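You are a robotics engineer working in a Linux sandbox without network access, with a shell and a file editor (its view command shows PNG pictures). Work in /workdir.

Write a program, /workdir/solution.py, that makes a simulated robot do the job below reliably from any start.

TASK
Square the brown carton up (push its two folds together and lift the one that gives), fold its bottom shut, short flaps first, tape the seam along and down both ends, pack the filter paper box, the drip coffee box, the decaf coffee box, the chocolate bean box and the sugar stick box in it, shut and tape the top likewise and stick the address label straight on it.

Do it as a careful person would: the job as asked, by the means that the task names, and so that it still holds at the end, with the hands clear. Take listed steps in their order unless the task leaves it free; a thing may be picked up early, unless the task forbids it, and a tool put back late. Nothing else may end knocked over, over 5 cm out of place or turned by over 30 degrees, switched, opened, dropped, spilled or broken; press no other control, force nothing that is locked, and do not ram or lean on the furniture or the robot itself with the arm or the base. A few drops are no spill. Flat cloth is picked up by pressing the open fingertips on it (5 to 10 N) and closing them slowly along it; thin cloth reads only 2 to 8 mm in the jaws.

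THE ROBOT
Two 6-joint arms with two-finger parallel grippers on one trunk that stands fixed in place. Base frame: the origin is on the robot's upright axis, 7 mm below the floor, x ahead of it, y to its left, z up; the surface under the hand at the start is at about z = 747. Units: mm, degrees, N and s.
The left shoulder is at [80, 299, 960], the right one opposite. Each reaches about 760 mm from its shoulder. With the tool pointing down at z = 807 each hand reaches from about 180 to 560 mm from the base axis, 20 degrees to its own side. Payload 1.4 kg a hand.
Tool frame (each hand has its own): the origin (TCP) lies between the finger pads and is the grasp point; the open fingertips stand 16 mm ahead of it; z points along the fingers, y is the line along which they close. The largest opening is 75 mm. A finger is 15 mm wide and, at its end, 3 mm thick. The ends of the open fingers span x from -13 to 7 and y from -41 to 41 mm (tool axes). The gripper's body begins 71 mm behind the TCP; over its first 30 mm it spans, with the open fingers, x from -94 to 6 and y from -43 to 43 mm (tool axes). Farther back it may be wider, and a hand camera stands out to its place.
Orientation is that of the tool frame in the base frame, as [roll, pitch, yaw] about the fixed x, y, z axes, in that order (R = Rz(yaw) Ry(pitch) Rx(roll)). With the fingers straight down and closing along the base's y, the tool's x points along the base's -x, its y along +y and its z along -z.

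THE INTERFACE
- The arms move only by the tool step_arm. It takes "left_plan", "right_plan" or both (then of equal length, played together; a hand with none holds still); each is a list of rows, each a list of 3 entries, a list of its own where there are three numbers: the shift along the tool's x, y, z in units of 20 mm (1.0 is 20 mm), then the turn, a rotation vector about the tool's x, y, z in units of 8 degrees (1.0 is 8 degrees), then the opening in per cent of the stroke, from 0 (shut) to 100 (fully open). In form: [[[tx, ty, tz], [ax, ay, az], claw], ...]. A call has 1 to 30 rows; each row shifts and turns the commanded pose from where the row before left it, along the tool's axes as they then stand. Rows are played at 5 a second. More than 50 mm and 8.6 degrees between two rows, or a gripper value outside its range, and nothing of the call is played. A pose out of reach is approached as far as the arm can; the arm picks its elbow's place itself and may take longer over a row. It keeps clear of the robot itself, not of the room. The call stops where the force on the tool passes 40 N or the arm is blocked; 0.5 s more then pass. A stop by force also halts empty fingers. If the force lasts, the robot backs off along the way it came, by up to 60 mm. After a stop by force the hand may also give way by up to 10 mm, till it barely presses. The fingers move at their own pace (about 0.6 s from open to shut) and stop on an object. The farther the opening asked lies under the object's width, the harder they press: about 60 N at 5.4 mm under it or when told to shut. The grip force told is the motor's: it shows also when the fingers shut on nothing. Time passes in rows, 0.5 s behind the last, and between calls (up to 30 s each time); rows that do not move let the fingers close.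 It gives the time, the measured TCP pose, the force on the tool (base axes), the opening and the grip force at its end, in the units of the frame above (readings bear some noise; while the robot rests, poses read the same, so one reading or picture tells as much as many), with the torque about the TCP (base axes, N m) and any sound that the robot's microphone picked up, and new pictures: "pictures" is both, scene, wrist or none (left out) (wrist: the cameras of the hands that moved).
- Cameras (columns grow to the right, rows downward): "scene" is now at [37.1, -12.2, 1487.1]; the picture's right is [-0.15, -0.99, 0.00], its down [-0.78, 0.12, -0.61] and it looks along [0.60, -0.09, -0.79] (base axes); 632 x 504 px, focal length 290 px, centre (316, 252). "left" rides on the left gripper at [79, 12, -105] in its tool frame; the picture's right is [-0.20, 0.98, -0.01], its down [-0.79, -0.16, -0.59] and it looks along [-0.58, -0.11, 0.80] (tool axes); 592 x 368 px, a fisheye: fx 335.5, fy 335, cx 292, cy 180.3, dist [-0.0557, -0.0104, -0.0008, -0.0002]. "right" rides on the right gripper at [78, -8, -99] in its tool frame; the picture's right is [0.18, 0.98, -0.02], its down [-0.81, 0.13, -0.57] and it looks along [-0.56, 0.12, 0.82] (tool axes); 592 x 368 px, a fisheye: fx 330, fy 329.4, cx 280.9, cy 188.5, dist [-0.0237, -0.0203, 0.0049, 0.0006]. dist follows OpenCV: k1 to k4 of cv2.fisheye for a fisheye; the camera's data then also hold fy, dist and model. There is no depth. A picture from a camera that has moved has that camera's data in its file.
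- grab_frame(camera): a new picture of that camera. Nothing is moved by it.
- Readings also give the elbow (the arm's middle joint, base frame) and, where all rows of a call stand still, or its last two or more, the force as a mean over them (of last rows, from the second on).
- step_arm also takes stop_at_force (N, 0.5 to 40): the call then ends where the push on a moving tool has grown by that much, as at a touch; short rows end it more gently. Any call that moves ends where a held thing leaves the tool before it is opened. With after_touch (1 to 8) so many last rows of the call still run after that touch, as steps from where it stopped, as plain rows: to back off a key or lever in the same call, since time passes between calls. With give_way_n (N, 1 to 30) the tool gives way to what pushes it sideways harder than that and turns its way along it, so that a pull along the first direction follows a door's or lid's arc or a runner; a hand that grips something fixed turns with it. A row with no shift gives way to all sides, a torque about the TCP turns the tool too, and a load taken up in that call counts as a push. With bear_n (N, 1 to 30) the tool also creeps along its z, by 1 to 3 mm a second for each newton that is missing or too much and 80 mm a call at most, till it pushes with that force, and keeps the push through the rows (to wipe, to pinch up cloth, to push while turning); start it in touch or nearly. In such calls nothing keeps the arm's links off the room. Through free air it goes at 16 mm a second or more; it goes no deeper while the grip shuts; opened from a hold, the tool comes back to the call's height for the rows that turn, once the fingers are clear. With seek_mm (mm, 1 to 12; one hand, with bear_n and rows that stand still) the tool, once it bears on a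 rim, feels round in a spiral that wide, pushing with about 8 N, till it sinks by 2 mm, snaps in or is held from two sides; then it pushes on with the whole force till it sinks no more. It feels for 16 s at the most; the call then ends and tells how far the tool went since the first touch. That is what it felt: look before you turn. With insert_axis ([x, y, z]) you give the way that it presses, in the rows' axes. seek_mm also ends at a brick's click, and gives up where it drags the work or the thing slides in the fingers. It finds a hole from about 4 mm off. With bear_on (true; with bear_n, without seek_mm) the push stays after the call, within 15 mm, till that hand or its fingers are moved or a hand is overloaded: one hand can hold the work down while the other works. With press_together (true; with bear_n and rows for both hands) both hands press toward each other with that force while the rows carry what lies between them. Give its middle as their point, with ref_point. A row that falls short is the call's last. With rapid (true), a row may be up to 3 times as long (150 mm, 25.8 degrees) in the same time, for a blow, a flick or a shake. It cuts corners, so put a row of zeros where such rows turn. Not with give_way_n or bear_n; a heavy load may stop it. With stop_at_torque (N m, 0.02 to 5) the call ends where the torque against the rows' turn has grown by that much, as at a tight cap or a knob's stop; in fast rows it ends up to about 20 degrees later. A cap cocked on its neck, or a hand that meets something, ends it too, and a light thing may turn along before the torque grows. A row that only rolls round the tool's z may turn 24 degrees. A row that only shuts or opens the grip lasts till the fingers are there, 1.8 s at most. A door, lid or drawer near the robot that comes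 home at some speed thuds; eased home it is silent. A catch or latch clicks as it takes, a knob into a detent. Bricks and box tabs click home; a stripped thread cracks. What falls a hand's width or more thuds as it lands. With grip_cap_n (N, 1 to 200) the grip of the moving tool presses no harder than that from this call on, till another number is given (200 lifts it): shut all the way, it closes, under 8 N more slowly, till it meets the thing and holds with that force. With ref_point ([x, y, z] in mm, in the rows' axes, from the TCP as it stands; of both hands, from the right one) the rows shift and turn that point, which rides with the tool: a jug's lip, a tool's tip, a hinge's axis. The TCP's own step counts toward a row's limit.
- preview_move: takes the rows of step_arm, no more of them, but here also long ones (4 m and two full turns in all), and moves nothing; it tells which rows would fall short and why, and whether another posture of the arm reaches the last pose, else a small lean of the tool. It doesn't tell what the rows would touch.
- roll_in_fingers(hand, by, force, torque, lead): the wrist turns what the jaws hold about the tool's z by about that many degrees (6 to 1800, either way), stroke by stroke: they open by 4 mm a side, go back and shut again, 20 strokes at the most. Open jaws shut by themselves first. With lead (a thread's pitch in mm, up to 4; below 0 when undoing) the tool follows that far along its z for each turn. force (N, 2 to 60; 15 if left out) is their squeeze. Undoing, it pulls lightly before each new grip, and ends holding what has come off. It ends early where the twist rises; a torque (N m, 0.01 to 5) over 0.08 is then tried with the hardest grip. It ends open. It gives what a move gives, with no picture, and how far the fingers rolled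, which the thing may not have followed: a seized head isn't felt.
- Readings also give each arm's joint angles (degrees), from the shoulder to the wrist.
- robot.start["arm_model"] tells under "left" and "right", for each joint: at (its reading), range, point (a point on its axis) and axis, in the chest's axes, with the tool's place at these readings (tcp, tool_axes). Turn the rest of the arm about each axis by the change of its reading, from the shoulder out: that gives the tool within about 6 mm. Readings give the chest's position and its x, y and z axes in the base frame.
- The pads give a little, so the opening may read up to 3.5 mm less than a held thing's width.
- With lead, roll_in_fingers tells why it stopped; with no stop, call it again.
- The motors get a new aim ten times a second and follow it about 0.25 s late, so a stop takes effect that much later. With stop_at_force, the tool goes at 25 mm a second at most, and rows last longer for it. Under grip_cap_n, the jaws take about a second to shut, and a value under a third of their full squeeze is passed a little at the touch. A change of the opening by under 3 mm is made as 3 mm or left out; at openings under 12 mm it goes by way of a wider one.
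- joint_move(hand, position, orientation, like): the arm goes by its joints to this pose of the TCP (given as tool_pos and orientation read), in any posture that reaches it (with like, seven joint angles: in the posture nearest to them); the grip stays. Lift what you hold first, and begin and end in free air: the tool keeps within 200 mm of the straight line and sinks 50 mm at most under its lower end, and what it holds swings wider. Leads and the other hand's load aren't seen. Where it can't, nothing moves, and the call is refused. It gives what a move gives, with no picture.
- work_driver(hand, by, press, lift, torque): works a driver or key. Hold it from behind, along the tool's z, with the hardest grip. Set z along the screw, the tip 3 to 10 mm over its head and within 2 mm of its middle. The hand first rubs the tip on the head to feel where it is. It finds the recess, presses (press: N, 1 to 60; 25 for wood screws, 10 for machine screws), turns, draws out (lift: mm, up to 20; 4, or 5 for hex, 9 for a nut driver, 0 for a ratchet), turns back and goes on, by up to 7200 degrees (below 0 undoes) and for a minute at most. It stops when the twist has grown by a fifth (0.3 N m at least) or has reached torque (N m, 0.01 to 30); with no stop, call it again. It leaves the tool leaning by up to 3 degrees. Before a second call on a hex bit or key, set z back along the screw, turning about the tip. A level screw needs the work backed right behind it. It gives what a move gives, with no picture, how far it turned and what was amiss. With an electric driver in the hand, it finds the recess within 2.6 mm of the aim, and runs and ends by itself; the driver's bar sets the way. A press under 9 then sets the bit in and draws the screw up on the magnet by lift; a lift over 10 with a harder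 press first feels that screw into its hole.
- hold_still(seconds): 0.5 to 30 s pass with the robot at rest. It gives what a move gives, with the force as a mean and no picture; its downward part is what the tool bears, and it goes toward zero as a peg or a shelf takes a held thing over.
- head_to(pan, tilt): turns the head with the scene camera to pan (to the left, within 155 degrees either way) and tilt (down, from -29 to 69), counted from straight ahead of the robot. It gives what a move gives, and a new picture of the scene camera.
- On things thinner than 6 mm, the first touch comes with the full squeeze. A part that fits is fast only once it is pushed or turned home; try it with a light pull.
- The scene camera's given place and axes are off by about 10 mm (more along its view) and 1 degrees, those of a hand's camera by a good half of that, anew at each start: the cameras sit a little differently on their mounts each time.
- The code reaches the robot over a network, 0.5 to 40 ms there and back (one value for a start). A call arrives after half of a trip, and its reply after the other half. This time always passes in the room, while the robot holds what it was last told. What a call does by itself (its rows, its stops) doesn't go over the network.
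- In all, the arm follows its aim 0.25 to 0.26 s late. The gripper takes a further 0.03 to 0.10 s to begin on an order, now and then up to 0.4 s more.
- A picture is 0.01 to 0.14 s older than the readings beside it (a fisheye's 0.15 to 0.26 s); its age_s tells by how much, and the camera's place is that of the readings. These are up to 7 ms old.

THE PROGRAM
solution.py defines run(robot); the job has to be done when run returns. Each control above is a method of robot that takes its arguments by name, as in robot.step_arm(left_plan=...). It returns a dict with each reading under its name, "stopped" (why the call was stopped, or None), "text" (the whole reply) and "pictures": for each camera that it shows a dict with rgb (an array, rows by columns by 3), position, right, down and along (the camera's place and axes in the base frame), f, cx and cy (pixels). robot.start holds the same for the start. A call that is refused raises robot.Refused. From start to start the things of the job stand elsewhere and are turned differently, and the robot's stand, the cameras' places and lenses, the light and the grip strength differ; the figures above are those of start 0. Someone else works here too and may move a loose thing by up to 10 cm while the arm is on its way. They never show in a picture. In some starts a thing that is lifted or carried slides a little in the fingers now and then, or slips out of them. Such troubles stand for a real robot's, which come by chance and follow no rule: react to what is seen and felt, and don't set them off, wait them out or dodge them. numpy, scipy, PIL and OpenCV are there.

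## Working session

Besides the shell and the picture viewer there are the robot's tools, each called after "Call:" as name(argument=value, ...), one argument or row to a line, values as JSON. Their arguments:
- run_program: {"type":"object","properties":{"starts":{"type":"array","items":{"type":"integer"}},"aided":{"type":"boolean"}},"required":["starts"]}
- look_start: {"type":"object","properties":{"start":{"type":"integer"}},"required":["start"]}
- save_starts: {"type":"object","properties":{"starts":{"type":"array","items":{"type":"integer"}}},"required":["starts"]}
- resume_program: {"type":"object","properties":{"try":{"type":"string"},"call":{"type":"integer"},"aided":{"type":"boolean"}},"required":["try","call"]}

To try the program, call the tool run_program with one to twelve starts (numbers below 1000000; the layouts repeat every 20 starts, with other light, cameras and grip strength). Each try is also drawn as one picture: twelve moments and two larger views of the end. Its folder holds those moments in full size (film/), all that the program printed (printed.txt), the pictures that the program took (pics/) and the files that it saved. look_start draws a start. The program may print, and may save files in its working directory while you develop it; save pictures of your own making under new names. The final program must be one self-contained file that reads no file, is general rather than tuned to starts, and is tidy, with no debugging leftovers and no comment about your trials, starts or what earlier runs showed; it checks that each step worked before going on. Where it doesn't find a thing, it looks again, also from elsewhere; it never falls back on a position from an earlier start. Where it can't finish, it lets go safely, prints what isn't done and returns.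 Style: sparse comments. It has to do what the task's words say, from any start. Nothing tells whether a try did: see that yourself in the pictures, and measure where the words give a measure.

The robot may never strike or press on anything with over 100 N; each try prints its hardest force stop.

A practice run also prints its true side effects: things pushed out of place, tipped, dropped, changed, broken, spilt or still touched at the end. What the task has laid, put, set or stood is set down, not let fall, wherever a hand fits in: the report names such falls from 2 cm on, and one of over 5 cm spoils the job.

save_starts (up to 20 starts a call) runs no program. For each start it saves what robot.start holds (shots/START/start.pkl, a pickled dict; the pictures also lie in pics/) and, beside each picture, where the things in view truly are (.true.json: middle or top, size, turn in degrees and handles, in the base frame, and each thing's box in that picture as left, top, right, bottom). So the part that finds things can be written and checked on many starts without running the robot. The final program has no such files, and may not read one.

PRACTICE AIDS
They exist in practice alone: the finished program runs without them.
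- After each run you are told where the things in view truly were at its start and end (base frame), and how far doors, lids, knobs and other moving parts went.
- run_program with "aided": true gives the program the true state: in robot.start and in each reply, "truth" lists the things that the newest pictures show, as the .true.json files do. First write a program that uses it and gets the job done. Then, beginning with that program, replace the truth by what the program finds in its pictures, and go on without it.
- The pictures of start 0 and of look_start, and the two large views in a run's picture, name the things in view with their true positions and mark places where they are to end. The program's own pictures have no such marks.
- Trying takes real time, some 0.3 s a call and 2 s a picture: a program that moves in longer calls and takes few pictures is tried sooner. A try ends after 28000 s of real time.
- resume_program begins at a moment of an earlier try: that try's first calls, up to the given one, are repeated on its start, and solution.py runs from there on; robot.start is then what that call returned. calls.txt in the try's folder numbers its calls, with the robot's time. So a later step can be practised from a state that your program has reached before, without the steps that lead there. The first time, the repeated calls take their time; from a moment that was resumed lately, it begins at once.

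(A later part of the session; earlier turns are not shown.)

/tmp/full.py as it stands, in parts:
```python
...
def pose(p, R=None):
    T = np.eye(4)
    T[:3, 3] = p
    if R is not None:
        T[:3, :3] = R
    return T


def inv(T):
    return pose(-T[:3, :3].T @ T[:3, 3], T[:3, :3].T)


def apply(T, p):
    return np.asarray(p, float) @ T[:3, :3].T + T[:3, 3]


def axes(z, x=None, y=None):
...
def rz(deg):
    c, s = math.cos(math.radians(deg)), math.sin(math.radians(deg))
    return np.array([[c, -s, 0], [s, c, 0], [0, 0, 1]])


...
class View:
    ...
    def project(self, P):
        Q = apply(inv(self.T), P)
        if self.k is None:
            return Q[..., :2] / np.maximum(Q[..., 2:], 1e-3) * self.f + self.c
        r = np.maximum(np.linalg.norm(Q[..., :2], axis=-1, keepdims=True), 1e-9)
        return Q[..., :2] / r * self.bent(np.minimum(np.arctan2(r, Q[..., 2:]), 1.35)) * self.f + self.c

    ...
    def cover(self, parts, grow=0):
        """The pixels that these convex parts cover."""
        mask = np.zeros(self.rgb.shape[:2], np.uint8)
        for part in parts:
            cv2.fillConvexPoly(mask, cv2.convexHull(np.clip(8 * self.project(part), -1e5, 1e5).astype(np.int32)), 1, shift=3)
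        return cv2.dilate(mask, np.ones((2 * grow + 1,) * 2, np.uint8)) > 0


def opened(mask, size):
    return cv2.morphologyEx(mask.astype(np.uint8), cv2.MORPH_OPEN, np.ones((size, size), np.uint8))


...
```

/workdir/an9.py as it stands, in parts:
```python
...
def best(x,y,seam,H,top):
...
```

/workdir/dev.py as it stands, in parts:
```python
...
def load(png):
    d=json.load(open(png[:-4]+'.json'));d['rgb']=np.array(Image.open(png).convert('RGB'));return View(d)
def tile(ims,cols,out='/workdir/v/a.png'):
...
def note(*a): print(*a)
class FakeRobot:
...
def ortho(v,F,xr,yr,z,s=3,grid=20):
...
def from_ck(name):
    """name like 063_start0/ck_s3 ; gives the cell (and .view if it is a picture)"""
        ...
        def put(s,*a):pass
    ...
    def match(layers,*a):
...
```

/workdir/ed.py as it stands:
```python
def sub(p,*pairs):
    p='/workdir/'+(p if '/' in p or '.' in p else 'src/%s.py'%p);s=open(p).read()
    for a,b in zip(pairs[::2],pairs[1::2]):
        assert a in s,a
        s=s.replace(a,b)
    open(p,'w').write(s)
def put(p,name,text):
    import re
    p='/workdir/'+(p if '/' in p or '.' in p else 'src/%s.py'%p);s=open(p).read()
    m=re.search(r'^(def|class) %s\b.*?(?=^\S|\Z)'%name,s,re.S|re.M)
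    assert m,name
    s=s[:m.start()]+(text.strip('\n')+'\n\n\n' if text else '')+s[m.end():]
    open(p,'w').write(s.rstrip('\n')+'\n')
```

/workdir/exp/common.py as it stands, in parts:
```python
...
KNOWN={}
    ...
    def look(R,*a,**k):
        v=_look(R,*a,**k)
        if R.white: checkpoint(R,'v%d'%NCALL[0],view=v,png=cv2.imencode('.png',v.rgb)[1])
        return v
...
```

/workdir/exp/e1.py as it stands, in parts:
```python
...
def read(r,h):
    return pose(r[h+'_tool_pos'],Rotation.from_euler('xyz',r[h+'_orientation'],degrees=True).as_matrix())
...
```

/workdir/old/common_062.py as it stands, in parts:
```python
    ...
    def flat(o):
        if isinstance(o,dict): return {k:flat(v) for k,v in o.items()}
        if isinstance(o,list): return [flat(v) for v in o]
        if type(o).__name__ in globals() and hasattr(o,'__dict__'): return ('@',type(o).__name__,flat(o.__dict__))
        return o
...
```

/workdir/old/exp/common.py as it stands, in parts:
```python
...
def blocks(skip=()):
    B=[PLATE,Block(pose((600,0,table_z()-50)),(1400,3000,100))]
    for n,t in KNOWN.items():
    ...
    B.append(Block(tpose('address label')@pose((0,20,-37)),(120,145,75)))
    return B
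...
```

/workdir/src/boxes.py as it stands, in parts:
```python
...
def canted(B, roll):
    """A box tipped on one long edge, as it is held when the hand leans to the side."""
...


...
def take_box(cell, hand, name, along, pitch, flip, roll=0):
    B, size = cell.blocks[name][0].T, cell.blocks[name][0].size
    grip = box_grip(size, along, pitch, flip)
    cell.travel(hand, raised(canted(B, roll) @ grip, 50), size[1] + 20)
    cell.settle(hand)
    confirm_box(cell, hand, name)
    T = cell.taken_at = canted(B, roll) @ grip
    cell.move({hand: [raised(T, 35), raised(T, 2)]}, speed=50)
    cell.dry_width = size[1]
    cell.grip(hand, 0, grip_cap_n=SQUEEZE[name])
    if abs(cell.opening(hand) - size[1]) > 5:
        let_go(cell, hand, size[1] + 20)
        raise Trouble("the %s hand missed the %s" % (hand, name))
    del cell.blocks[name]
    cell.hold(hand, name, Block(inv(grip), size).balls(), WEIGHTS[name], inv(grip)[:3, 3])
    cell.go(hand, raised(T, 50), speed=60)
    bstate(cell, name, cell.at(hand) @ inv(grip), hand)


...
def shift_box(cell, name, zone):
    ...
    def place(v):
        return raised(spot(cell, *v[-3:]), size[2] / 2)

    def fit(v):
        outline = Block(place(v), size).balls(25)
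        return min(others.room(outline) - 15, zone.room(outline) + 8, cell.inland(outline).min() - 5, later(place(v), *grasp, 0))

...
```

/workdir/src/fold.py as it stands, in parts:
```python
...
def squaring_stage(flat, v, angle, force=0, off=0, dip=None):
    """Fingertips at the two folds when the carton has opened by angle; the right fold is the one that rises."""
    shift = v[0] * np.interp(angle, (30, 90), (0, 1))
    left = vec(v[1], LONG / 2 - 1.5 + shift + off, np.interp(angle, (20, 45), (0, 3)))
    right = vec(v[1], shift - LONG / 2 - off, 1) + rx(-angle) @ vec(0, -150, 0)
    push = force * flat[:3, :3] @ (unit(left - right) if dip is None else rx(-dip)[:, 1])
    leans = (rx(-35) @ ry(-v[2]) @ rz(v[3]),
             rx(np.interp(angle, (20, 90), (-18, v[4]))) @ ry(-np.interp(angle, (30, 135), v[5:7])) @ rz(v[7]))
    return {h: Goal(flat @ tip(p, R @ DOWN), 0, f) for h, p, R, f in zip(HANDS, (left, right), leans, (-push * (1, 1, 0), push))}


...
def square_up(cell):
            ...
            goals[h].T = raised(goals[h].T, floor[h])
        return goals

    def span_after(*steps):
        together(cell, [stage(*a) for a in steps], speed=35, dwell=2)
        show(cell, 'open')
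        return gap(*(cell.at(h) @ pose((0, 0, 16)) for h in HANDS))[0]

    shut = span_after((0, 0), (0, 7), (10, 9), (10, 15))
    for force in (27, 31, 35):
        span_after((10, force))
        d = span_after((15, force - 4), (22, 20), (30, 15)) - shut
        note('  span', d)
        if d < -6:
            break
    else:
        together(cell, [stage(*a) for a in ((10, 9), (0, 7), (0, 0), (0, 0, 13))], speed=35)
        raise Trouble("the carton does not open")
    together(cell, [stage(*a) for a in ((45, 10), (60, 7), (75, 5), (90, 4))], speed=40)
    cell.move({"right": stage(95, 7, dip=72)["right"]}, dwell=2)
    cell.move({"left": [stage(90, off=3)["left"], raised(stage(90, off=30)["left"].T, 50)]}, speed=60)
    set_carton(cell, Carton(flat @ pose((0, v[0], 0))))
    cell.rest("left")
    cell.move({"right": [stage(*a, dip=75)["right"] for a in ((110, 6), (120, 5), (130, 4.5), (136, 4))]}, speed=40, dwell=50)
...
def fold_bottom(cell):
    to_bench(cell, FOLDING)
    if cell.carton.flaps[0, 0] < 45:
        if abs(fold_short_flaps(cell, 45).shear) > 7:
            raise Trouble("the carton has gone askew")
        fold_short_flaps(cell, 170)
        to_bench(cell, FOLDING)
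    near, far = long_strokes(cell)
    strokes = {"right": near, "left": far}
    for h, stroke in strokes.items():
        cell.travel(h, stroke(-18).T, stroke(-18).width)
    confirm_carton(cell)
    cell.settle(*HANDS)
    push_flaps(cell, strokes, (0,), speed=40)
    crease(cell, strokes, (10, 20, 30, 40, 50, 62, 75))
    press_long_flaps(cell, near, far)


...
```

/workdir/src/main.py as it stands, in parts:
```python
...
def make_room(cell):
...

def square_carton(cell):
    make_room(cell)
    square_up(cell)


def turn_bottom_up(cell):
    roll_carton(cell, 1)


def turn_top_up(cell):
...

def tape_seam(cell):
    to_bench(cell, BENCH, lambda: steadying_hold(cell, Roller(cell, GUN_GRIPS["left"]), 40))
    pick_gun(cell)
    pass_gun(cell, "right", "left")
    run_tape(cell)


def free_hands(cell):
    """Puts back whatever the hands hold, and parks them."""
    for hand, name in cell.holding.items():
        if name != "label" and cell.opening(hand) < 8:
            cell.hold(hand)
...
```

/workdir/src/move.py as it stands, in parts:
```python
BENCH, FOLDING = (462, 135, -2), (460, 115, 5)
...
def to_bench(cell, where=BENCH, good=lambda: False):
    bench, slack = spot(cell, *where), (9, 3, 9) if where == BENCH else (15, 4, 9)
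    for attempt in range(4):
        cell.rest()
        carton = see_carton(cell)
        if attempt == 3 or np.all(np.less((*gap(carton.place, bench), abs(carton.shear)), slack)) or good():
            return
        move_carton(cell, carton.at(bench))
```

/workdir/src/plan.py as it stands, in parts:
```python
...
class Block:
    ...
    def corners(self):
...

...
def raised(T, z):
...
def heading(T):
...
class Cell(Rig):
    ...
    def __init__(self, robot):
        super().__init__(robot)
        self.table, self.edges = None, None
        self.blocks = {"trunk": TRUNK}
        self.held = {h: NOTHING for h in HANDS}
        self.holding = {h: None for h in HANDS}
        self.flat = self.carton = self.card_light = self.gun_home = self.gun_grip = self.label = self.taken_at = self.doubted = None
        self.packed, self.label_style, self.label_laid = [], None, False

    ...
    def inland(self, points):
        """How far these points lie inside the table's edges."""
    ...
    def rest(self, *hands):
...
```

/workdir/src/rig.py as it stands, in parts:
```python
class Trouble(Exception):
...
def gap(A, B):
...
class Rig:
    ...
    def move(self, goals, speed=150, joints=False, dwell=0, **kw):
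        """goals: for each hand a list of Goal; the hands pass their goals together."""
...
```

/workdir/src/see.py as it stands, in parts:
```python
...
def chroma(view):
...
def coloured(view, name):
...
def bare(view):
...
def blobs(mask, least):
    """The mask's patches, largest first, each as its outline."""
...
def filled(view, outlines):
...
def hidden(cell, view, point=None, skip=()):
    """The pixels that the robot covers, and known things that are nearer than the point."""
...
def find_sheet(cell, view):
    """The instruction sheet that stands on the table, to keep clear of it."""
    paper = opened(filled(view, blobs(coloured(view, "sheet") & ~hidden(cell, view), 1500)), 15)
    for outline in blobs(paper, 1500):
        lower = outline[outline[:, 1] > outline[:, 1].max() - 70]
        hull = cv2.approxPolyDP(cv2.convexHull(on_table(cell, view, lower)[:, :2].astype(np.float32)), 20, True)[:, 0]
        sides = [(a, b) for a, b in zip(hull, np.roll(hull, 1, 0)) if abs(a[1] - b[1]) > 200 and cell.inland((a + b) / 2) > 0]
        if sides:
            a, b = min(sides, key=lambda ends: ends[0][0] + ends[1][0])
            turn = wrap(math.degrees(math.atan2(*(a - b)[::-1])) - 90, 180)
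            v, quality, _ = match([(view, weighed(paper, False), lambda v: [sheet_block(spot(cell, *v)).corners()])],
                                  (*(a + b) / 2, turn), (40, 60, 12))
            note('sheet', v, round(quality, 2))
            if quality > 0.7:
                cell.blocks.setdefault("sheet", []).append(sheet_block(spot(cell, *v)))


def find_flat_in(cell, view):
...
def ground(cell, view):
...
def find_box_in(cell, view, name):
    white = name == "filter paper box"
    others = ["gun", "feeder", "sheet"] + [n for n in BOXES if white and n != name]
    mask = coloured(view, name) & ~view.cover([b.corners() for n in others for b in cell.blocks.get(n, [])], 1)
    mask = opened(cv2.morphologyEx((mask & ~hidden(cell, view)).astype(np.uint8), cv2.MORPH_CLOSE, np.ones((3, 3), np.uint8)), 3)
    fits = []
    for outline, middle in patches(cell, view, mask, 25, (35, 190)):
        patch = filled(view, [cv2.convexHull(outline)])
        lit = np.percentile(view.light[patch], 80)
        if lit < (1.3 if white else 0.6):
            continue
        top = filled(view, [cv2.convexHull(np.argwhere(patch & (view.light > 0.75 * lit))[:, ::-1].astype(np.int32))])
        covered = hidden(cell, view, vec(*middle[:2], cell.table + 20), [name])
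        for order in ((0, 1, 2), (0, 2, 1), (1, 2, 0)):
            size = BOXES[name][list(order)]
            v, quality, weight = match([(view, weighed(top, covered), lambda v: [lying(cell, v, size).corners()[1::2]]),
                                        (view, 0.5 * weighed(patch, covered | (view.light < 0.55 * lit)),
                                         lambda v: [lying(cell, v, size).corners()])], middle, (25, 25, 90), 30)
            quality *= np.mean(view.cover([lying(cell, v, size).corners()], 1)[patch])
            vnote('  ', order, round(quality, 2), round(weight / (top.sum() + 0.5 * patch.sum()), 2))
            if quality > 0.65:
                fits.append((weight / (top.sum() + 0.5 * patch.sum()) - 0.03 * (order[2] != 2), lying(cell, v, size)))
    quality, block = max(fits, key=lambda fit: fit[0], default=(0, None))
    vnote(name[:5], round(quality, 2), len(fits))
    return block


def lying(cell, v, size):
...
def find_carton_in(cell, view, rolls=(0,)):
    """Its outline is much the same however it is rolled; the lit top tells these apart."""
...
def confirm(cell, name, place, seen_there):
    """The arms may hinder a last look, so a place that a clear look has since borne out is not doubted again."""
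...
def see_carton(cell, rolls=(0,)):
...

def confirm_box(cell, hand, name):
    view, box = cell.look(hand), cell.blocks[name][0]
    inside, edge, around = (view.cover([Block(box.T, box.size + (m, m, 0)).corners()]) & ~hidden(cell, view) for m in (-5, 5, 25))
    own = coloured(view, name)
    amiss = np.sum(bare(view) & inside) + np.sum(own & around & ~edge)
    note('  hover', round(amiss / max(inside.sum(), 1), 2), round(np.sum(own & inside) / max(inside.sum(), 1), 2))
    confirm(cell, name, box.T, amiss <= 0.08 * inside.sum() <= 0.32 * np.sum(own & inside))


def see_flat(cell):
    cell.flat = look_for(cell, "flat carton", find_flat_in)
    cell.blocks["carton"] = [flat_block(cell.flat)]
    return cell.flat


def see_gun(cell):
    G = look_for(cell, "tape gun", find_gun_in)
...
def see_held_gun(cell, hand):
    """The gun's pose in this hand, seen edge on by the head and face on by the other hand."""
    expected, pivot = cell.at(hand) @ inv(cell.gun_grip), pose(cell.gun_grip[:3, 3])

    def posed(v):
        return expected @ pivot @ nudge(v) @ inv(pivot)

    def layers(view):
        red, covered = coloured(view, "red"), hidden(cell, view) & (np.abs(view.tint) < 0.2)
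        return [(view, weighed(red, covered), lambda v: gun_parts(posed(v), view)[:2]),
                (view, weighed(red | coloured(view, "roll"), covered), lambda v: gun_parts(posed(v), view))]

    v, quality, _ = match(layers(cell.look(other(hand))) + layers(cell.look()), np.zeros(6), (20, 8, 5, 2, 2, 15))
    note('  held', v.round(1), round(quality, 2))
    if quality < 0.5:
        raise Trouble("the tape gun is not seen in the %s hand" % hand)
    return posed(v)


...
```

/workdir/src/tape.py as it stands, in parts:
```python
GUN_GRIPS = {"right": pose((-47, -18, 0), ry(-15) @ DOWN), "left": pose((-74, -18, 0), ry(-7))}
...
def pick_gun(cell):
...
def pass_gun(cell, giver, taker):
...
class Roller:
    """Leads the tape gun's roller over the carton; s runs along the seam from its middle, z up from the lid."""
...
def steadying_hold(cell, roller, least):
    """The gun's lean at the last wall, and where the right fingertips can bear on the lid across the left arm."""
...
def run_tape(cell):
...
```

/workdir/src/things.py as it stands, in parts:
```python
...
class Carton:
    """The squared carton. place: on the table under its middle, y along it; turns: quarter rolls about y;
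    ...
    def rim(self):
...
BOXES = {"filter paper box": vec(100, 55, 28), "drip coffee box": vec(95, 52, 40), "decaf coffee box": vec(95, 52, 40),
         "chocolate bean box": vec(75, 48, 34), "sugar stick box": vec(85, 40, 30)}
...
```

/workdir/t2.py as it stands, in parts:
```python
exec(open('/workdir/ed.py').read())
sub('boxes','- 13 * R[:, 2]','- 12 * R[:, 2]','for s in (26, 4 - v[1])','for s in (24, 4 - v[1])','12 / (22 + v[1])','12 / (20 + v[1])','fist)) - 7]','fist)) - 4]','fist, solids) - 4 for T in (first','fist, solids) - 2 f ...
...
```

View /workdir/v/a.png

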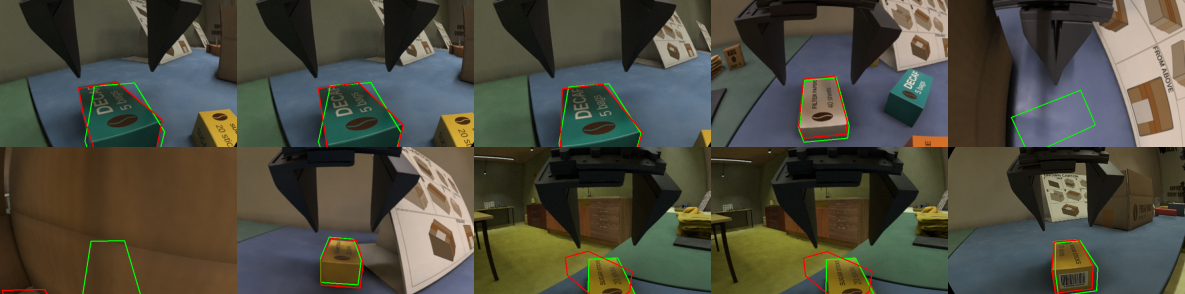

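```bash
cd /workdir && cat > /tmp/e.py <<'E'
exec(open('/workdir/ed.py').read())
put('see','confirm_box','''def confirm_box(cell, hand, name):
    """A close look from the hand, which also mends small errors in the box's turn and sideways place."""
    view, box = cell.look(hand), cell.blocks[name][0]
    inside, around = (view.cover([Block(box.T, box.size + (m, m, 0)).corners()]) for m in (0, 50))
    own = blobs(opened(coloured(view, name) & (inside | around & (cell.inland(ground(cell, view)) > 20)), 3), 300)
    own = filled(view, own and [cv2.convexHull(np.vstack(own))])
    weights = np.select([own, bare(view), hidden(cell, view)], [1, -1, 0], -0.15)
    v, quality, _ = match([(view, weights, lambda v: [lying(cell, v, box.size).corners()])], (*box.T[:2, 3], heading(box.T)), (15, 15, 20), 20)
    error = inv(box.T) @ lying(cell, v, box.size).T
    note('  hover', error[:2, 3].round(), round(heading(error)), round(quality, 2))
    there = quality > 0.7 and np.all(np.less(gap(error, np.eye(4)), (14, 22)))
    confirm(cell, name, box.T, there)
    if there:
        box.T = box.T @ pose((0, error[1, 3], 0), error[:3, :3])
    return box.T
''')
sub('see','''    others = ["gun", "feeder", "sheet"] + [n for n in BOXES if white and n != name]
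    mask = coloured(view, name) & ~view.cover([b.corners() for n in others for b in cell.blocks.get(n, [])], 1)
''','''    others = ["gun", "feeder", "sheet"] + [n for n in BOXES if white and n != name] + ["carton"] * (cell.carton is not None)
    mask = coloured(view, name) & ~view.cover([b.corners() for n in others for b in cell.blocks.get(n, [])], 1)
''','if quality < 0.5:','if quality < 0.35:')
sub('boxes','''    confirm_box(cell, hand, name)
    T = cell.taken_at = canted(B, roll) @ grip
    cell.move({hand: [raised(T, 35), raised(T, 2)]}, speed=50)''','''    T = cell.taken_at = canted(confirm_box(cell, hand, name), roll) @ grip
    cell.move({hand: [raised(T, 40), raised(T, 2)]}, speed=50)''','cell.inland(outline).min() - 5,','(cell.inland(outline).min() - 5) / 3,')
sub('move','(9, 3, 9) if where == BENCH else (15, 4, 9)','(9, 3, 15) if where == BENCH else (15, 4, 15)')
sub('fold','.shear) > 7:','.shear) > 15:','np.interp(angle, (20, 45), (0, 3))','np.interp(angle, (20, 45, 75), (0, 4, 10))',
'''    shut = span_after((0, 0), (0, 7), (10, 9), (10, 15))
    for force in (27, 31, 35):
        span_after((10, force))
        d = span_after((15, force - 4), (22, 20), (30, 15)) - shut
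        note('  span', d)
        if d < -6:
            break
''','''    shut = span_after((0, 0), (0, 7), (10, 9), (10, 12))
    for force in (16, 21) * cell.loosened + (27, 31, 35):
        span_after((10, force))
        if span_after((15, 0.85 * force), (22, min(20, 0.8 * force)), (30, min(15, 0.75 * force))) < shut - 7:
            cell.loosened = True
            break
''')
sub('plan','self.packed, self.label_style, self.label_laid = [], None, False','self.packed, self.label_style, self.loosened, self.label_laid = [], None, False, False')
E
python3 /tmp/e.py
cat > /tmp/t5.py <<'E'
exec(open('/workdir/dev.py').read())
for n,name in (('075_start15/ck_v553','sugar stick box'),('075_start2/ck_v548','decaf coffee box'),('075_start7/ck_v598','drip coffee box')):
    c=from_ck(n);c.look=lambda *a:c.view;c.doubted=None
    try: confirm_box(c,'left',name)
    except Trouble as t: print(t)
c=from_ck('075_start7/ck_v594');print(find_box_in(c,c.view,'drip coffee box').T[:3,3])
for n in ('075_start4/ck_v141','075_start4/ck_v177','075_start7/ck_v136','075_start2/ck_v166','075_start2/ck_v136'):
    c=from_ck(n);print(n,c.carton is not None)
    if c.carton is None: c.carton=Carton(c.flat@pose((0,-100,0)))
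    print(find_flat_in(c,c.view) is not None, find_carton_in(c,c.view) is not None)
E
python3 /tmp/t5.py
```

```text
  hover [-1. -0.] 2 0.99
  hover [4. 9.] 16 1.0
  hover [-29. -90.] 66 0.0
the drip coffee box is not where it was
   (0, 1, 2) 0.97 0.88
   (0, 2, 1) 0.97 0.79
   (1, 2, 0) 0.79 0.44
drip  0.88 3
[408.9 481.7 754.2]
075_start4/ck_v141 False
flat [406.9 137.4  19.6] 0.97
  fit 0 [407.  42.  19.  89.   0.  -0.] 0.83 0.0 0.87
True True
075_start4/ck_v177 True
flat [364.3 134.6 101.8] 0.95
  fit 0 [383. 120.  12.  -3.  -0.   0.] 0.91 0.0 0.93
True True
075_start7/ck_v136 True
flat [412.  151.3 106.6] 0.99
  fit 0 [424. 145.  16.   0.   0.  -0.] 0.95 0.0 0.93
True True
075_start2/ck_v166 True
flat [388.6 112.   99.7] 0.96
  fit 0 [403. 104.  10.  -2.   0.  -0.] 0.9 0.0 0.94
True True
075_start2/ck_v136 False
flat [405.4 109.    8.9] 0.89
  fit 0 [386.  59.   9.  90.  -0.  -0.] 0.82 0.0 0.96
  fit 0 [340.  40.  26.  25.   0.  -0.] 0.54 0.02 0.78
True True
```

```bash
cd /workdir && cat src/tape.py; cat lg lf | cut -c1-400
```

```text
GUN_GRIPS = {"right": pose((-47, -18, 0), ry(-15) @ DOWN), "left": pose((-74, -18, 0), ry(-7))}
STEADY = 14.0
MEETING = pose((350, -20, 1170), rz(-3) @ ry(15) @ rx(82))


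def hold_gun(cell, hand, grip):
    cell.gun_grip = grip
    cell.hold(hand, "gun", moved(inv(grip), GUN_BALLS), GUN_WEIGHT, apply(inv(grip), GUN_MIDDLE))


def grip_gun(cell, hand):
    cell.settle(hand)
    cell.grip(hand, 0, grip_cap_n=200)
    if not 17 < cell.opening(hand) < 27:
        cell.grip(hand, 45)
        raise Trouble("the %s hand missed the tape gun's handle" % hand)


def pick_gun(cell):
    G = see_gun(cell)
    cell.travel("right", raised(G @ GUN_GRIPS["right"], 70), 45, dwell=1)
    found = find_gun_in(cell, cell.look("right"), G)
    confirm(cell, "tape gun", G, alike(G, found))
    note('  gun hover', found is not None and (inv(G) @ found)[:2, 3].round())
    T = (found if alike(G, found) else G) @ GUN_GRIPS["right"]
    cell.move({"right": [raised(T, 45), T]}, speed=60)
    grip_gun(cell, "right")
    hold_gun(cell, "right", GUN_GRIPS["right"])
    del cell.blocks["gun"]
    cell.go("right", raised(T, 100), speed=60)


def pass_gun(cell, giver, taker):
    cell.travel(giver, MEETING @ cell.gun_grip, speed=120)
    cell.settle(giver)
    cell.travel(taker, MEETING @ GUN_GRIPS[taker] @ pose((0, 0, -75)), 45)
    G = see_held_gun(cell, giver)
    cell.go(taker, G @ GUN_GRIPS[taker] @ pose((0, 0, -45)), speed=100)
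    cell.go(taker, G @ GUN_GRIPS[taker], speed=40)
    grip_gun(cell, taker)
    cell.hold(giver)
    hold_gun(cell, taker, GUN_GRIPS[taker])
    cell.move({h: cell.aim(h) for h in HANDS}, dwell=1)
    cell.grip(giver, 45)
    cell.go(giver, pose(-70 * side(giver) * G[:3, 2]) @ cell.aim(giver), speed=60)
    hold_gun(cell, taker, inv(see_held_gun(cell, taker)) @ cell.at(taker))
    cell.rest(giver)


def return_gun(cell):
    T = cell.gun_home @ cell.gun_grip
    cell.travel("right", raised(T, 90), speed=120)
    cell.go("right", raised(T, 12), speed=60)
    cell.settle("right")
    cell.move({"right": [T, Goal(T, push=-5 * UP, at=cell.arms["right"].load[1])]}, speed=30, dwell=2)
    cell.hold("right")
    cell.go("right", T)
    cell.grip("right", 45)
    cell.blocks["gun"] = gun_blocks(cell.gun_home)
    cell.go("right", raised(T, 70), speed=80)


class Roller:
    """Leads the tape gun's roller over the carton; s runs along the seam from its middle, z up from the lid."""

    def __init__(self, cell, grip):
        self.cell, self.grip, self.seam = cell, grip, cell.carton.rim @ pose((0, 0, 0), rz(-90))
        self.nose = apply(inv(grip), ROLLER)
        self.drag, self.found = np.zeros(3), np.zeros(3)

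    def tool(self, s, z, lean):
        return self.seam @ pose((s, 0, z), ry(lean) @ axes((0, 1, 0), x=-UP)) @ pose(-ROLLER) @ self.grip

    def goal(self, s, z, lean, push):
        return Goal(self.tool(s, z, lean), push=self.seam[:3, :3] @ push, at=self.nose)

    def lead(self, s, z, lean, press=(0, 0, 0), within=4):
        """Presses as asked, wherever the board proves to be; the other ways it adds pull till the roller is there."""
        free, T = np.equal(press, 0), self.tool(s, z, lean)
        self.drag[self.drag * press < 0], self.found[free] = 0, 0
        J = jacobian("left", solve_arm("left", T)[0])
        J = self.seam[:3, :3].T @ (J[:3] + np.cross(J[3:].T, T[:3, :3] @ self.nose / 1000).T)
        give = (1000 * J / np.degrees(STIFFNESS) @ J.T)[np.ix_(free, free)]
        for _ in range(6):
            aim, self.drag = vec(s, 0, z) + self.found, np.clip(self.drag, -2 - 2 * free, 2 + 2 * free)
            self.cell.move({"left": self.goal(aim[0], aim[2], lean, press + self.drag)}, speed=40, dwell=1)
            error = aim - apply(inv(self.seam) @ self.cell.at("left"), self.nose)
            note('>', round(s), round(z), *-error.round().astype(int), 'd', *self.drag.round(1), 'f', round(self.found.sum()), 'p', round(np.sum(press), 1), 'r', self.cell.heard.count('rip'))
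            self.found[~free] -= error[~free]
            if np.abs(self.found).max() > 24:
                break
            if np.abs(error[free]).max() >= within:
                self.drag[free] += np.clip(0.7 * np.linalg.solve(give, error[free]), -1.2, 1.2)
            elif np.abs(error[~free]).sum() < 3:
                return
        if np.abs(error).max() > within + 8 or np.abs(self.found).max() > 24:
            raise Trouble("the tape gun's roller has lost its way on the carton")

    def lay(self, stops, toward, forces, rips):
        """Rolls along these stops, harder each time till the tape has been heard to run."""
        rips += self.cell.heard.count("rip")
        for force in forces:
            for stop in stops:
                self.lead(*stop, force * vec(*toward), 7 if abs(stop[0]) > 80 else 10)
            if self.cell.heard.count("rip") >= rips:
                return
        raise Trouble("the tape does not take on the carton")


def steadying_hold(cell, roller, least):
    """The gun's lean at the last wall, and where the right fingertips can bear on the lid across the left arm."""
    end, balls, options = LONG / 2 + ROLLER_RADIUS, np.vstack([hand_balls(22), moved(inv(roller.grip), GUN_BALLS)]), []
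    for lean in range(60, 101, 5):
        goals = [roller.goal(end + ds, z, lean, (f, 0, 0))
                 for ds, z, f in ((-21, 14, 0), (5, 14, 0), (0, -14, -5), (3, -48, -5))]
        value = min(ease("left", g.T, balls, cell.solids("carton", "gun")) for g in goals)
        if value > 8:
            real = [arm_balls("left", solve_arm("left", g.T)[0], balls[24:], whole=True) for g in goals]
            told = [cell.told_balls("left", g) for g in goals]
            options.append((lean, 3 * value, Solids([], np.vstack(real)), Solids([], np.vstack(told))))
    if not options:
        return None
    rim, fist = cell.carton.rim, hand_balls(0)
    lid = Solids([Block(raised(rim, -50), (WIDE, LONG, 100))])

    def plan(v):
        return options[min(int(v[0]), len(options) - 1)], rim @ tip((v[1], v[2], 0), slant(*v[3:]))

    def score(v):
        (_, value, real, told), T = plan(v)
        q, margin = solve_arm("right", T)
        if margin < 0:
            return margin - 100
        return min(value, 10 * margin, 10 * lid.room(moved(T, fist[16:])),
                   real.room(arm_balls("right", q, fist, whole=True)) + 15,
                   *(told.room(cell.told_balls("right", Goal(T, push=-f * UP))) for f in (0, STEADY)))

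    value, v = search(score, (0, -60, -80, -40, 0, -180), (len(options), 60, 90, 140, 70, 180), 50, 1500)
    note('steady', round(value), plan(v)[0][0], v)
    return (plan(v)[0][0], plan(v)[1]) if value > least else None


def hold_lid(cell, y, z, width, force=0):
    return Goal(cell.carton.rim @ tip((0, y, z), axes(rx(50) @ -UP, x=(0, -1, 0))), width, -force * UP)


def start_tape(cell, roller):
    """Lays the tape up the first wall and onto the lid, while the right hand holds the flaps shut."""
    end, top = LONG / 2 + ROLLER_RADIUS, ROLLER_RADIUS
    cell.travel("left", roller.tool(-end - 35, -48, 5), speed=120)
    cell.travel("right", hold_lid(cell, -40, 70, 70).T, 70)
    confirm_carton(cell)
    cell.move({"right": [hold_lid(cell, -40, *a) for a in ((40, 70), (25, 60, 8), (15, 50, 11), (3, 40, 18))]},
              speed=30, dwell=3)
    show(cell, 'held')
    cell.carton.flaps[cell.carton.turns // 2] = 90
    set_carton(cell, cell.carton)
    cell.heard.clear()
    try:
        roller.lead(-end - 8, -48, 5)
        roller.lay([(-end, z, 5) for z in (-48, -30, -14)], (1, 0, 0), (4.5, 6.5, 8), 2)
        landing = -98 + 0.6 * roller.found[0]
        roller.lead(-end - 2, -5, 8, within=10)
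        roller.lead(-end - 1, top + 8, 12, within=6)
        roller.lead(landing + 10, top + 8, 16, within=14)
        roller.lay([(s, top, 16) for s in (landing, -72, -50)], -UP, (7.5, 10, 12), 2)
    except Trouble:
        z = apply(inv(roller.seam) @ cell.aim("left"), roller.nose)[2]
        cell.move({"left": [cell.aim("left"), roller.tool(-end - 30, z + 20, 10), roller.tool(-end - 100, z + 60, 10)]}, speed=60)
        raise
    finally:
        cell.move({"right": [hold_lid(cell, y, z, 40) for y, z in ((-40, 3), (-50, 15), (-110, 45))]}, speed=50)
    cell.rest("right")


def run_tape(cell):
    roller, end, top = Roller(cell, cell.gun_grip), LONG / 2 + ROLLER_RADIUS, ROLLER_RADIUS
    hold = steadying_hold(cell, roller, 28)
    if hold is None:
        raise Trouble("the arms cannot tape the carton where it stands")
    lean, steady = hold
    start_tape(cell, roller)
    roller.lay([(s, top, angle) for s, angle in ((-45, 20), (-15, 26), (20, 32))], -UP, (7.5, 10, 12), 2)
    roller.lay([(s, top, 36) for s in (30, 65, 92)], -UP, (7.5, 10, 12), 2)
    roller.lead(92, top + 8, 40, within=10)
    roller.lead(100, top + 8, lean, within=8)
    cell.travel("right", raised(steady, 20), 0, speed=120)
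    cell.move({"right": [steady, Goal(steady, push=-STEADY * UP)]}, speed=30, dwell=2)
    roller.lead(end + 7, top + 4, lean, within=6)
    roller.lead(end + 7, -12, lean, within=5)
    roller.lay([(end, z, lean) for z in (-14, -32, -50)], (-1, 0, 0), (4.5, 6.5, 8), 2)
    note(len(cell.heard)); show(cell, 'wall')
    roller.lead(end + 6, -45, lean, within=8)
    cell.move({"right": [steady, raised(steady, 20)]}, speed=50)
    cell.rest("right")
    cell.move({"left": [roller.tool(end + 30, -40, 45), roller.tool(end + 60, -35, 10), roller.tool(end + 110, 0, 10)]},
              speed=60)
#!/bin/bash
# lg run start [fromstep] [tostep] ; T=1 shows tape lines
f=/workdir/runs/$1_start$2/log.txt; [ $1 = d ] && f=/tmp/dry_start$2/log.txt
awk -v a=${3:-1} -v b=${4:-99} '/^STEP/{s=$2} s>=a&&s<=b' $f | { [ -n "$T" ] && cat || grep -v '^>'; } | grep -vE '^(flap |  fist|calib|\{.left)' | sed -E 's/ +/ /g; s/\[ /[/g; s/ \]/]/g; s/\. / /g; s/\.\]/]/g; s/-0([] ])/0\1/g; s/ (coffee|paper|bean|stick) box//g; s/; the commanded pose is now the measured one//; s/<genexpr>:[0-9]+ //; s/ tilt (0|90) *$//' | cut -c1-${W:-150}
#!/bin/bash
T=1 W=${W:-160} ./lg "$@" | sed -E 's/ t=[0-9]+//; s/ o[0-9]+//g; s/ lbf.*//; s/ t90//; s/ bw=(9[0-3]|8[7-9])//; s/ F\[[^]]*\]//g'
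```

```bash
cd /workdir && cat > /tmp/t6.py <<'E'
exec(open('/workdir/dev.py').read())
import re
from_ck('');IM=[]
for run in sorted(glob.glob('runs/07[45]_start*')):
  run=run[5:];L=sorted(int(f.split('_v')[1][:-4]) for f in glob.glob(f'/workdir/runs/{run}/ck_v*.pkl'))
  for st,n in re.findall(r'STEP (6|10) .* call (\d+)',open(f'runs/{run}/log.txt').read()):
    ns=[m for m in L if m>int(n)]
    if not ns: continue
    c=from_ck(f'{run}/ck_v{ns[0]}');v=c.view;vnote=lambda *a:0
    K=find_carton_in(c,v)
    P=v.project(apply(K.rim,np.dstack(np.meshgrid(np.arange(-60,61,6),np.arange(-100,101,10),[0])).reshape(21,21,3))).round().astype(int)
    S=np.abs(v.tint)[P[...,1],P[...,0]]
    print(run,st,(100*np.median(S,0)).round().astype(int))
    IM.append(ortho(v,K.rim@pose((0,0,0),rz(-90)),(-130,130),(-90,90),0,1,0))
tile(IM,5)
E
python3 /tmp/t6.py | sed 's/  */ /g'
```

```text
074_start12 6 [ 37 37 37 37 38 39 66 108 117 121 120 121 118 91 65 40 39 39 38 38 38]
074_start12 10 [ 37 37 37 37 37 38 49 95 115 118 119 121 120 108 70 42 37 37 37 37 37]
074_start4 6 [28 27 27 28 28 29 43 78 82 83 83 82 83 81 52 31 28 28 28 29 29]
075_start15 6 [ 38 38 38 38 38 39 50 109 114 116 116 116 116 113 78 43 39 39 39 39 39]
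075_start15 10 [ 38 38 39 39 39 39 51 94 112 113 114 114 114 110 74 43 38 38 38 38 38]
075_start2 6 [28 28 28 28 28 29 41 73 79 79 79 79 79 78 57 32 29 29 29 29 29]
075_start2 10 [28 29 29 29 29 30 45 72 76 78 78 78 78 73 57 31 28 28 29 28 28]
075_start4 6 [27 27 28 28 28 29 41 76 82 83 82 81 82 81 56 31 28 28 28 28 28]
075_start4 10 [28 28 28 28 28 28 36 69 80 81 80 80 81 80 64 34 28 28 28 28 28]
075_start7 6 [ 39 39 39 39 39 39 53 117 136 137 137 136 138 136 115 57 40 40 40 40 40]
075_start7 10 [ 39 40 40 40 40 40 48 104 129 131 131 130 131 131 100 47 40 39 40 39 40]
```

View /workdir/v/a.png

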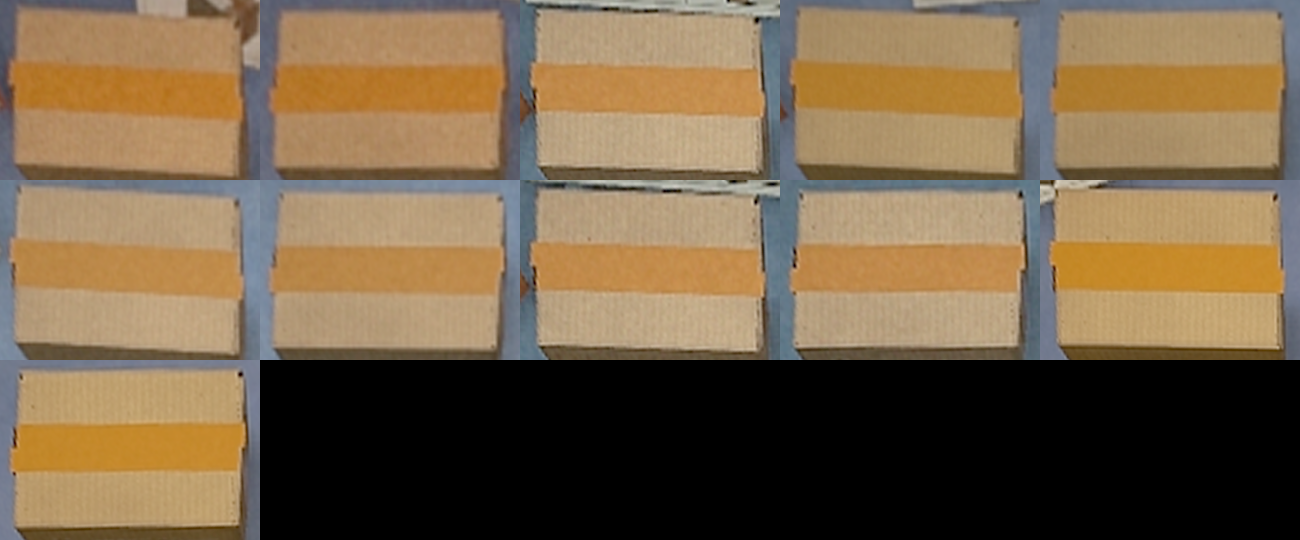

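```bash
cd /workdir; cat > /tmp/e.py <<'E'
exec(open('/workdir/ed.py').read())
open('/workdir/src/tape.py','a').write('''

def seam_is_taped(cell):
    """Tape is much deeper in colour than the board beside it."""
    rim, view = see_carton(cell).rim, cell.look()
    at = view.project(apply(rim, np.array([[(x, y, 0) for y in range(-95, 96, 10)] for x in (0, -50, 50)])))
    depth = cv2.remap(np.abs(chroma(view)[0] - view.white[0]).astype(np.float32), at.astype(np.float32), None, cv2.INTER_LINEAR)
    return np.mean(depth[0] > 1.7 * np.median(depth[1:])) > 0.85
''')
put('main','square_carton','''def square_carton(cell):
    if cell.carton is None or find_flat_in(cell, cell.look()) is not None:
        cell.carton = None
        make_room(cell)
        square_up(cell)
        cell.rest()
    if abs(see_carton(cell).shear) > 30:
        raise Trouble("the carton does not stay open")
''')
put('main','tape_seam','''def tape_seam(cell):
    if cell.carton.flaps[cell.carton.turns // 2, 1] == 90 and seam_is_taped(cell):
        return
    to_bench(cell, BENCH, lambda: steadying_hold(cell, Roller(cell, GUN_GRIPS["left"]), 40))
    pick_gun(cell)
    pass_gun(cell, "right", "left")
    run_tape(cell)
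    free_hands(cell)
    if not seam_is_taped(cell):
        raise Trouble("the tape does not cover the seam")
''')
sub('see','''        if quality > 0.7:
            cell.card_light''','''        if quality > 0.7 and abs(v[2]) < 65:
            cell.card_light''')
E
python3 /tmp/e.py; ls v | head -30; ls start0/pics
```

```text
a.png
an11.pkl
an8.pkl
b.png
000_left.json
000_left.png
000_right.json
000_right.png
000_scene.json
000_scene.png
```

```bash
cd /workdir && cat > /tmp/t7.py <<'E'
exec(open('/workdir/dev.py').read())
from_ck('');best=[]
for run in ('075_start7','075_start4','075_start2','075_start15','074_start12'):
  for f in glob.glob(f'/workdir/runs/{run}/ck_v*.pkl'):
    c=from_ck(f[:-4]);v=c.view
    if v.camera=='scene' or 'sheet' not in c.blocks: continue
    b=c.blocks['sheet'][0];P=apply(b.T,np.array([[0,y,z] for y in (-200,0) for z in (-140,40)]))
    if apply(inv(v.T),P)[:,2].min()<20: continue
    p=v.project(P)
    if (p<0).any() or (p>(592,368)).any(): continue
    m=v.cover([P]);h=hidden(c,v,b.T[:3,3]-(0,0,100),['sheet'])
    best.append(((m&~h).sum()*(1-h[m].mean())**3,f))
best.sort();print(best[-3:]);IM=[]
for _,f in best[-1:]:
    c=from_ck(f[:-4]);b=c.blocks['sheet'][0]
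    IM.append(ortho(c.view,b.T@pose((0,0,0),axes((-1,0,0),x=(0,-1,0))),(-220,220),(-160,160),0,2,0))
tile(IM,2)
E
python3 /tmp/t7.py
```

```text
[(np.float64(6593.0), '/workdir/runs/075_start4/ck_v806.pkl'), (np.float64(6683.0), '/workdir/runs/075_start4/ck_v842.pkl'), (np.float64(7064.0), '/workdir/runs/075_start2/ck_v828.pkl')]
```

View /workdir/v/a.png

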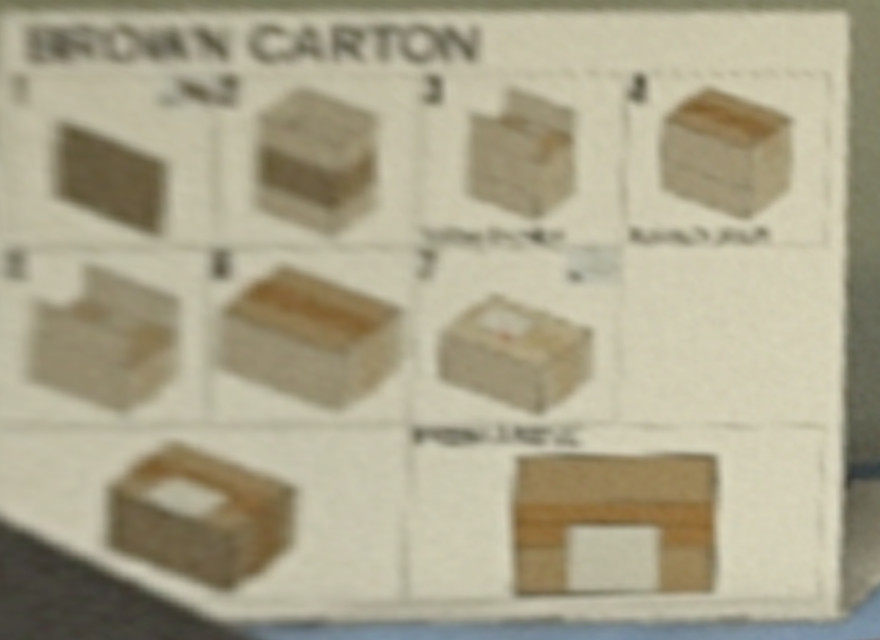

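```bash
cd /workdir && python3 - <<'E'
exec(open('/workdir/dev.py').read())
c=from_ck('075_start7/ck_v976')
for n,t in KNOWN.items():
    if 'label' in n or n in('brown carton','brown carton inside') or 'top flap' in n: print({k:v for k,v in t.items() if k!='box'})
print(json.load(open('shots/0/pics/000_scene.true.json')).keys())
c2=from_ck('075_start7/ck_v923')
from PIL import Image
f=sorted(glob.glob('runs/075_start7/film/*'));print([x.split('/')[-1] for x in f])
im=Image.open('runs/075_start7/film.png');print(im.size)
tile([ortho(c.view,c.carton.rim@pose((0,0,0),rz(-90)),(-130,130),(-100,100),0,2,0),ortho(c2.view,c2.label@pose((0,0,0),rz(-90)),(-100,100),(-80,120),0,2,0)],2)
E
```

```text
{'name': 'brown carton inside', 'top': [455.0, 130.0, 741.0], 'size': [208.0, 138.0], 'yaw': -92.0}
{'name': 'address label', 'centre': [448.0, 124.0, 838.0], 'size': [76.0, 100.0, 0.0], 'yaw': -94.0, 'tilt': 0, 'foot_top_z': [838.0, 838.0]}
{'name': 'brown carton back top flap', 'centre': [416.0, 140.0, 836.0], 'handles': [[446.0, 139.0, 836.0]], 'moves': 'turns', 'axis': [0.05, 1.0, 0.0], 'pivot': [378.0, 142.0, 836.0], 'now': 90.3, 'shut_open': [90.0, 0.0]}
{'name': 'label feeder', 'centre': [448.0, -310.0, 771.0], 'size': [120.0, 118.0, 75.0], 'yaw': -100.0, 'tilt': 0, 'foot_top_z': [733.0, 808.0]}
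{'name': 'brown carton left top flap', 'centre': [457.0, 209.0, 832.0], 'handles': [[454.0, 179.0, 832.0]], 'moves': 'turns', 'axis': [1.0, -0.09, 0.0], 'pivot': [460.0, 247.0, 832.0], 'now': 90.0, 'shut_open': [90.0, 0.0]}
{'name': 'brown carton front top flap', 'centre': [493.0, 130.0, 836.0], 'handles': [[463.0, 132.0, 836.0]], 'moves': 'turns', 'axis': [-0.05, -1.0, 0.0], 'pivot': [531.0, 128.0, 836.0], 'now': 90.2, 'shut_open': [90.0, 0.0]}
{'name': 'brown carton', 'centre': [531.0, 128.0, 786.0], 'size': [220.0, 101.0, 4.0], 'yaw': -93.0, 'tilt': 90, 'foot_top_z': [735.0, 836.0]}
{'name': 'brown carton right top flap', 'centre': [452.0, 62.0, 832.0], 'handles': [[455.0, 91.0, 832.0]], 'moves': 'turns', 'axis': [-1.0, 0.09, 0.0], 'pivot': [449.0, 24.0, 832.0], 'now': 90.0, 'shut_open': [90.0, 0.0]}
dict_keys(['time_s', 'things'])
['00_0s.png', '01_1126s.png', '02_1405s.png', '03_1577s.png', '04_1596s.png', '05_1653s.png', '06_1802s.png', '07_1858s.png', '08_1869s.png', '09_1896s.png', '10_1935s.png', '11_1939s.png']
(1280, 1000)
```

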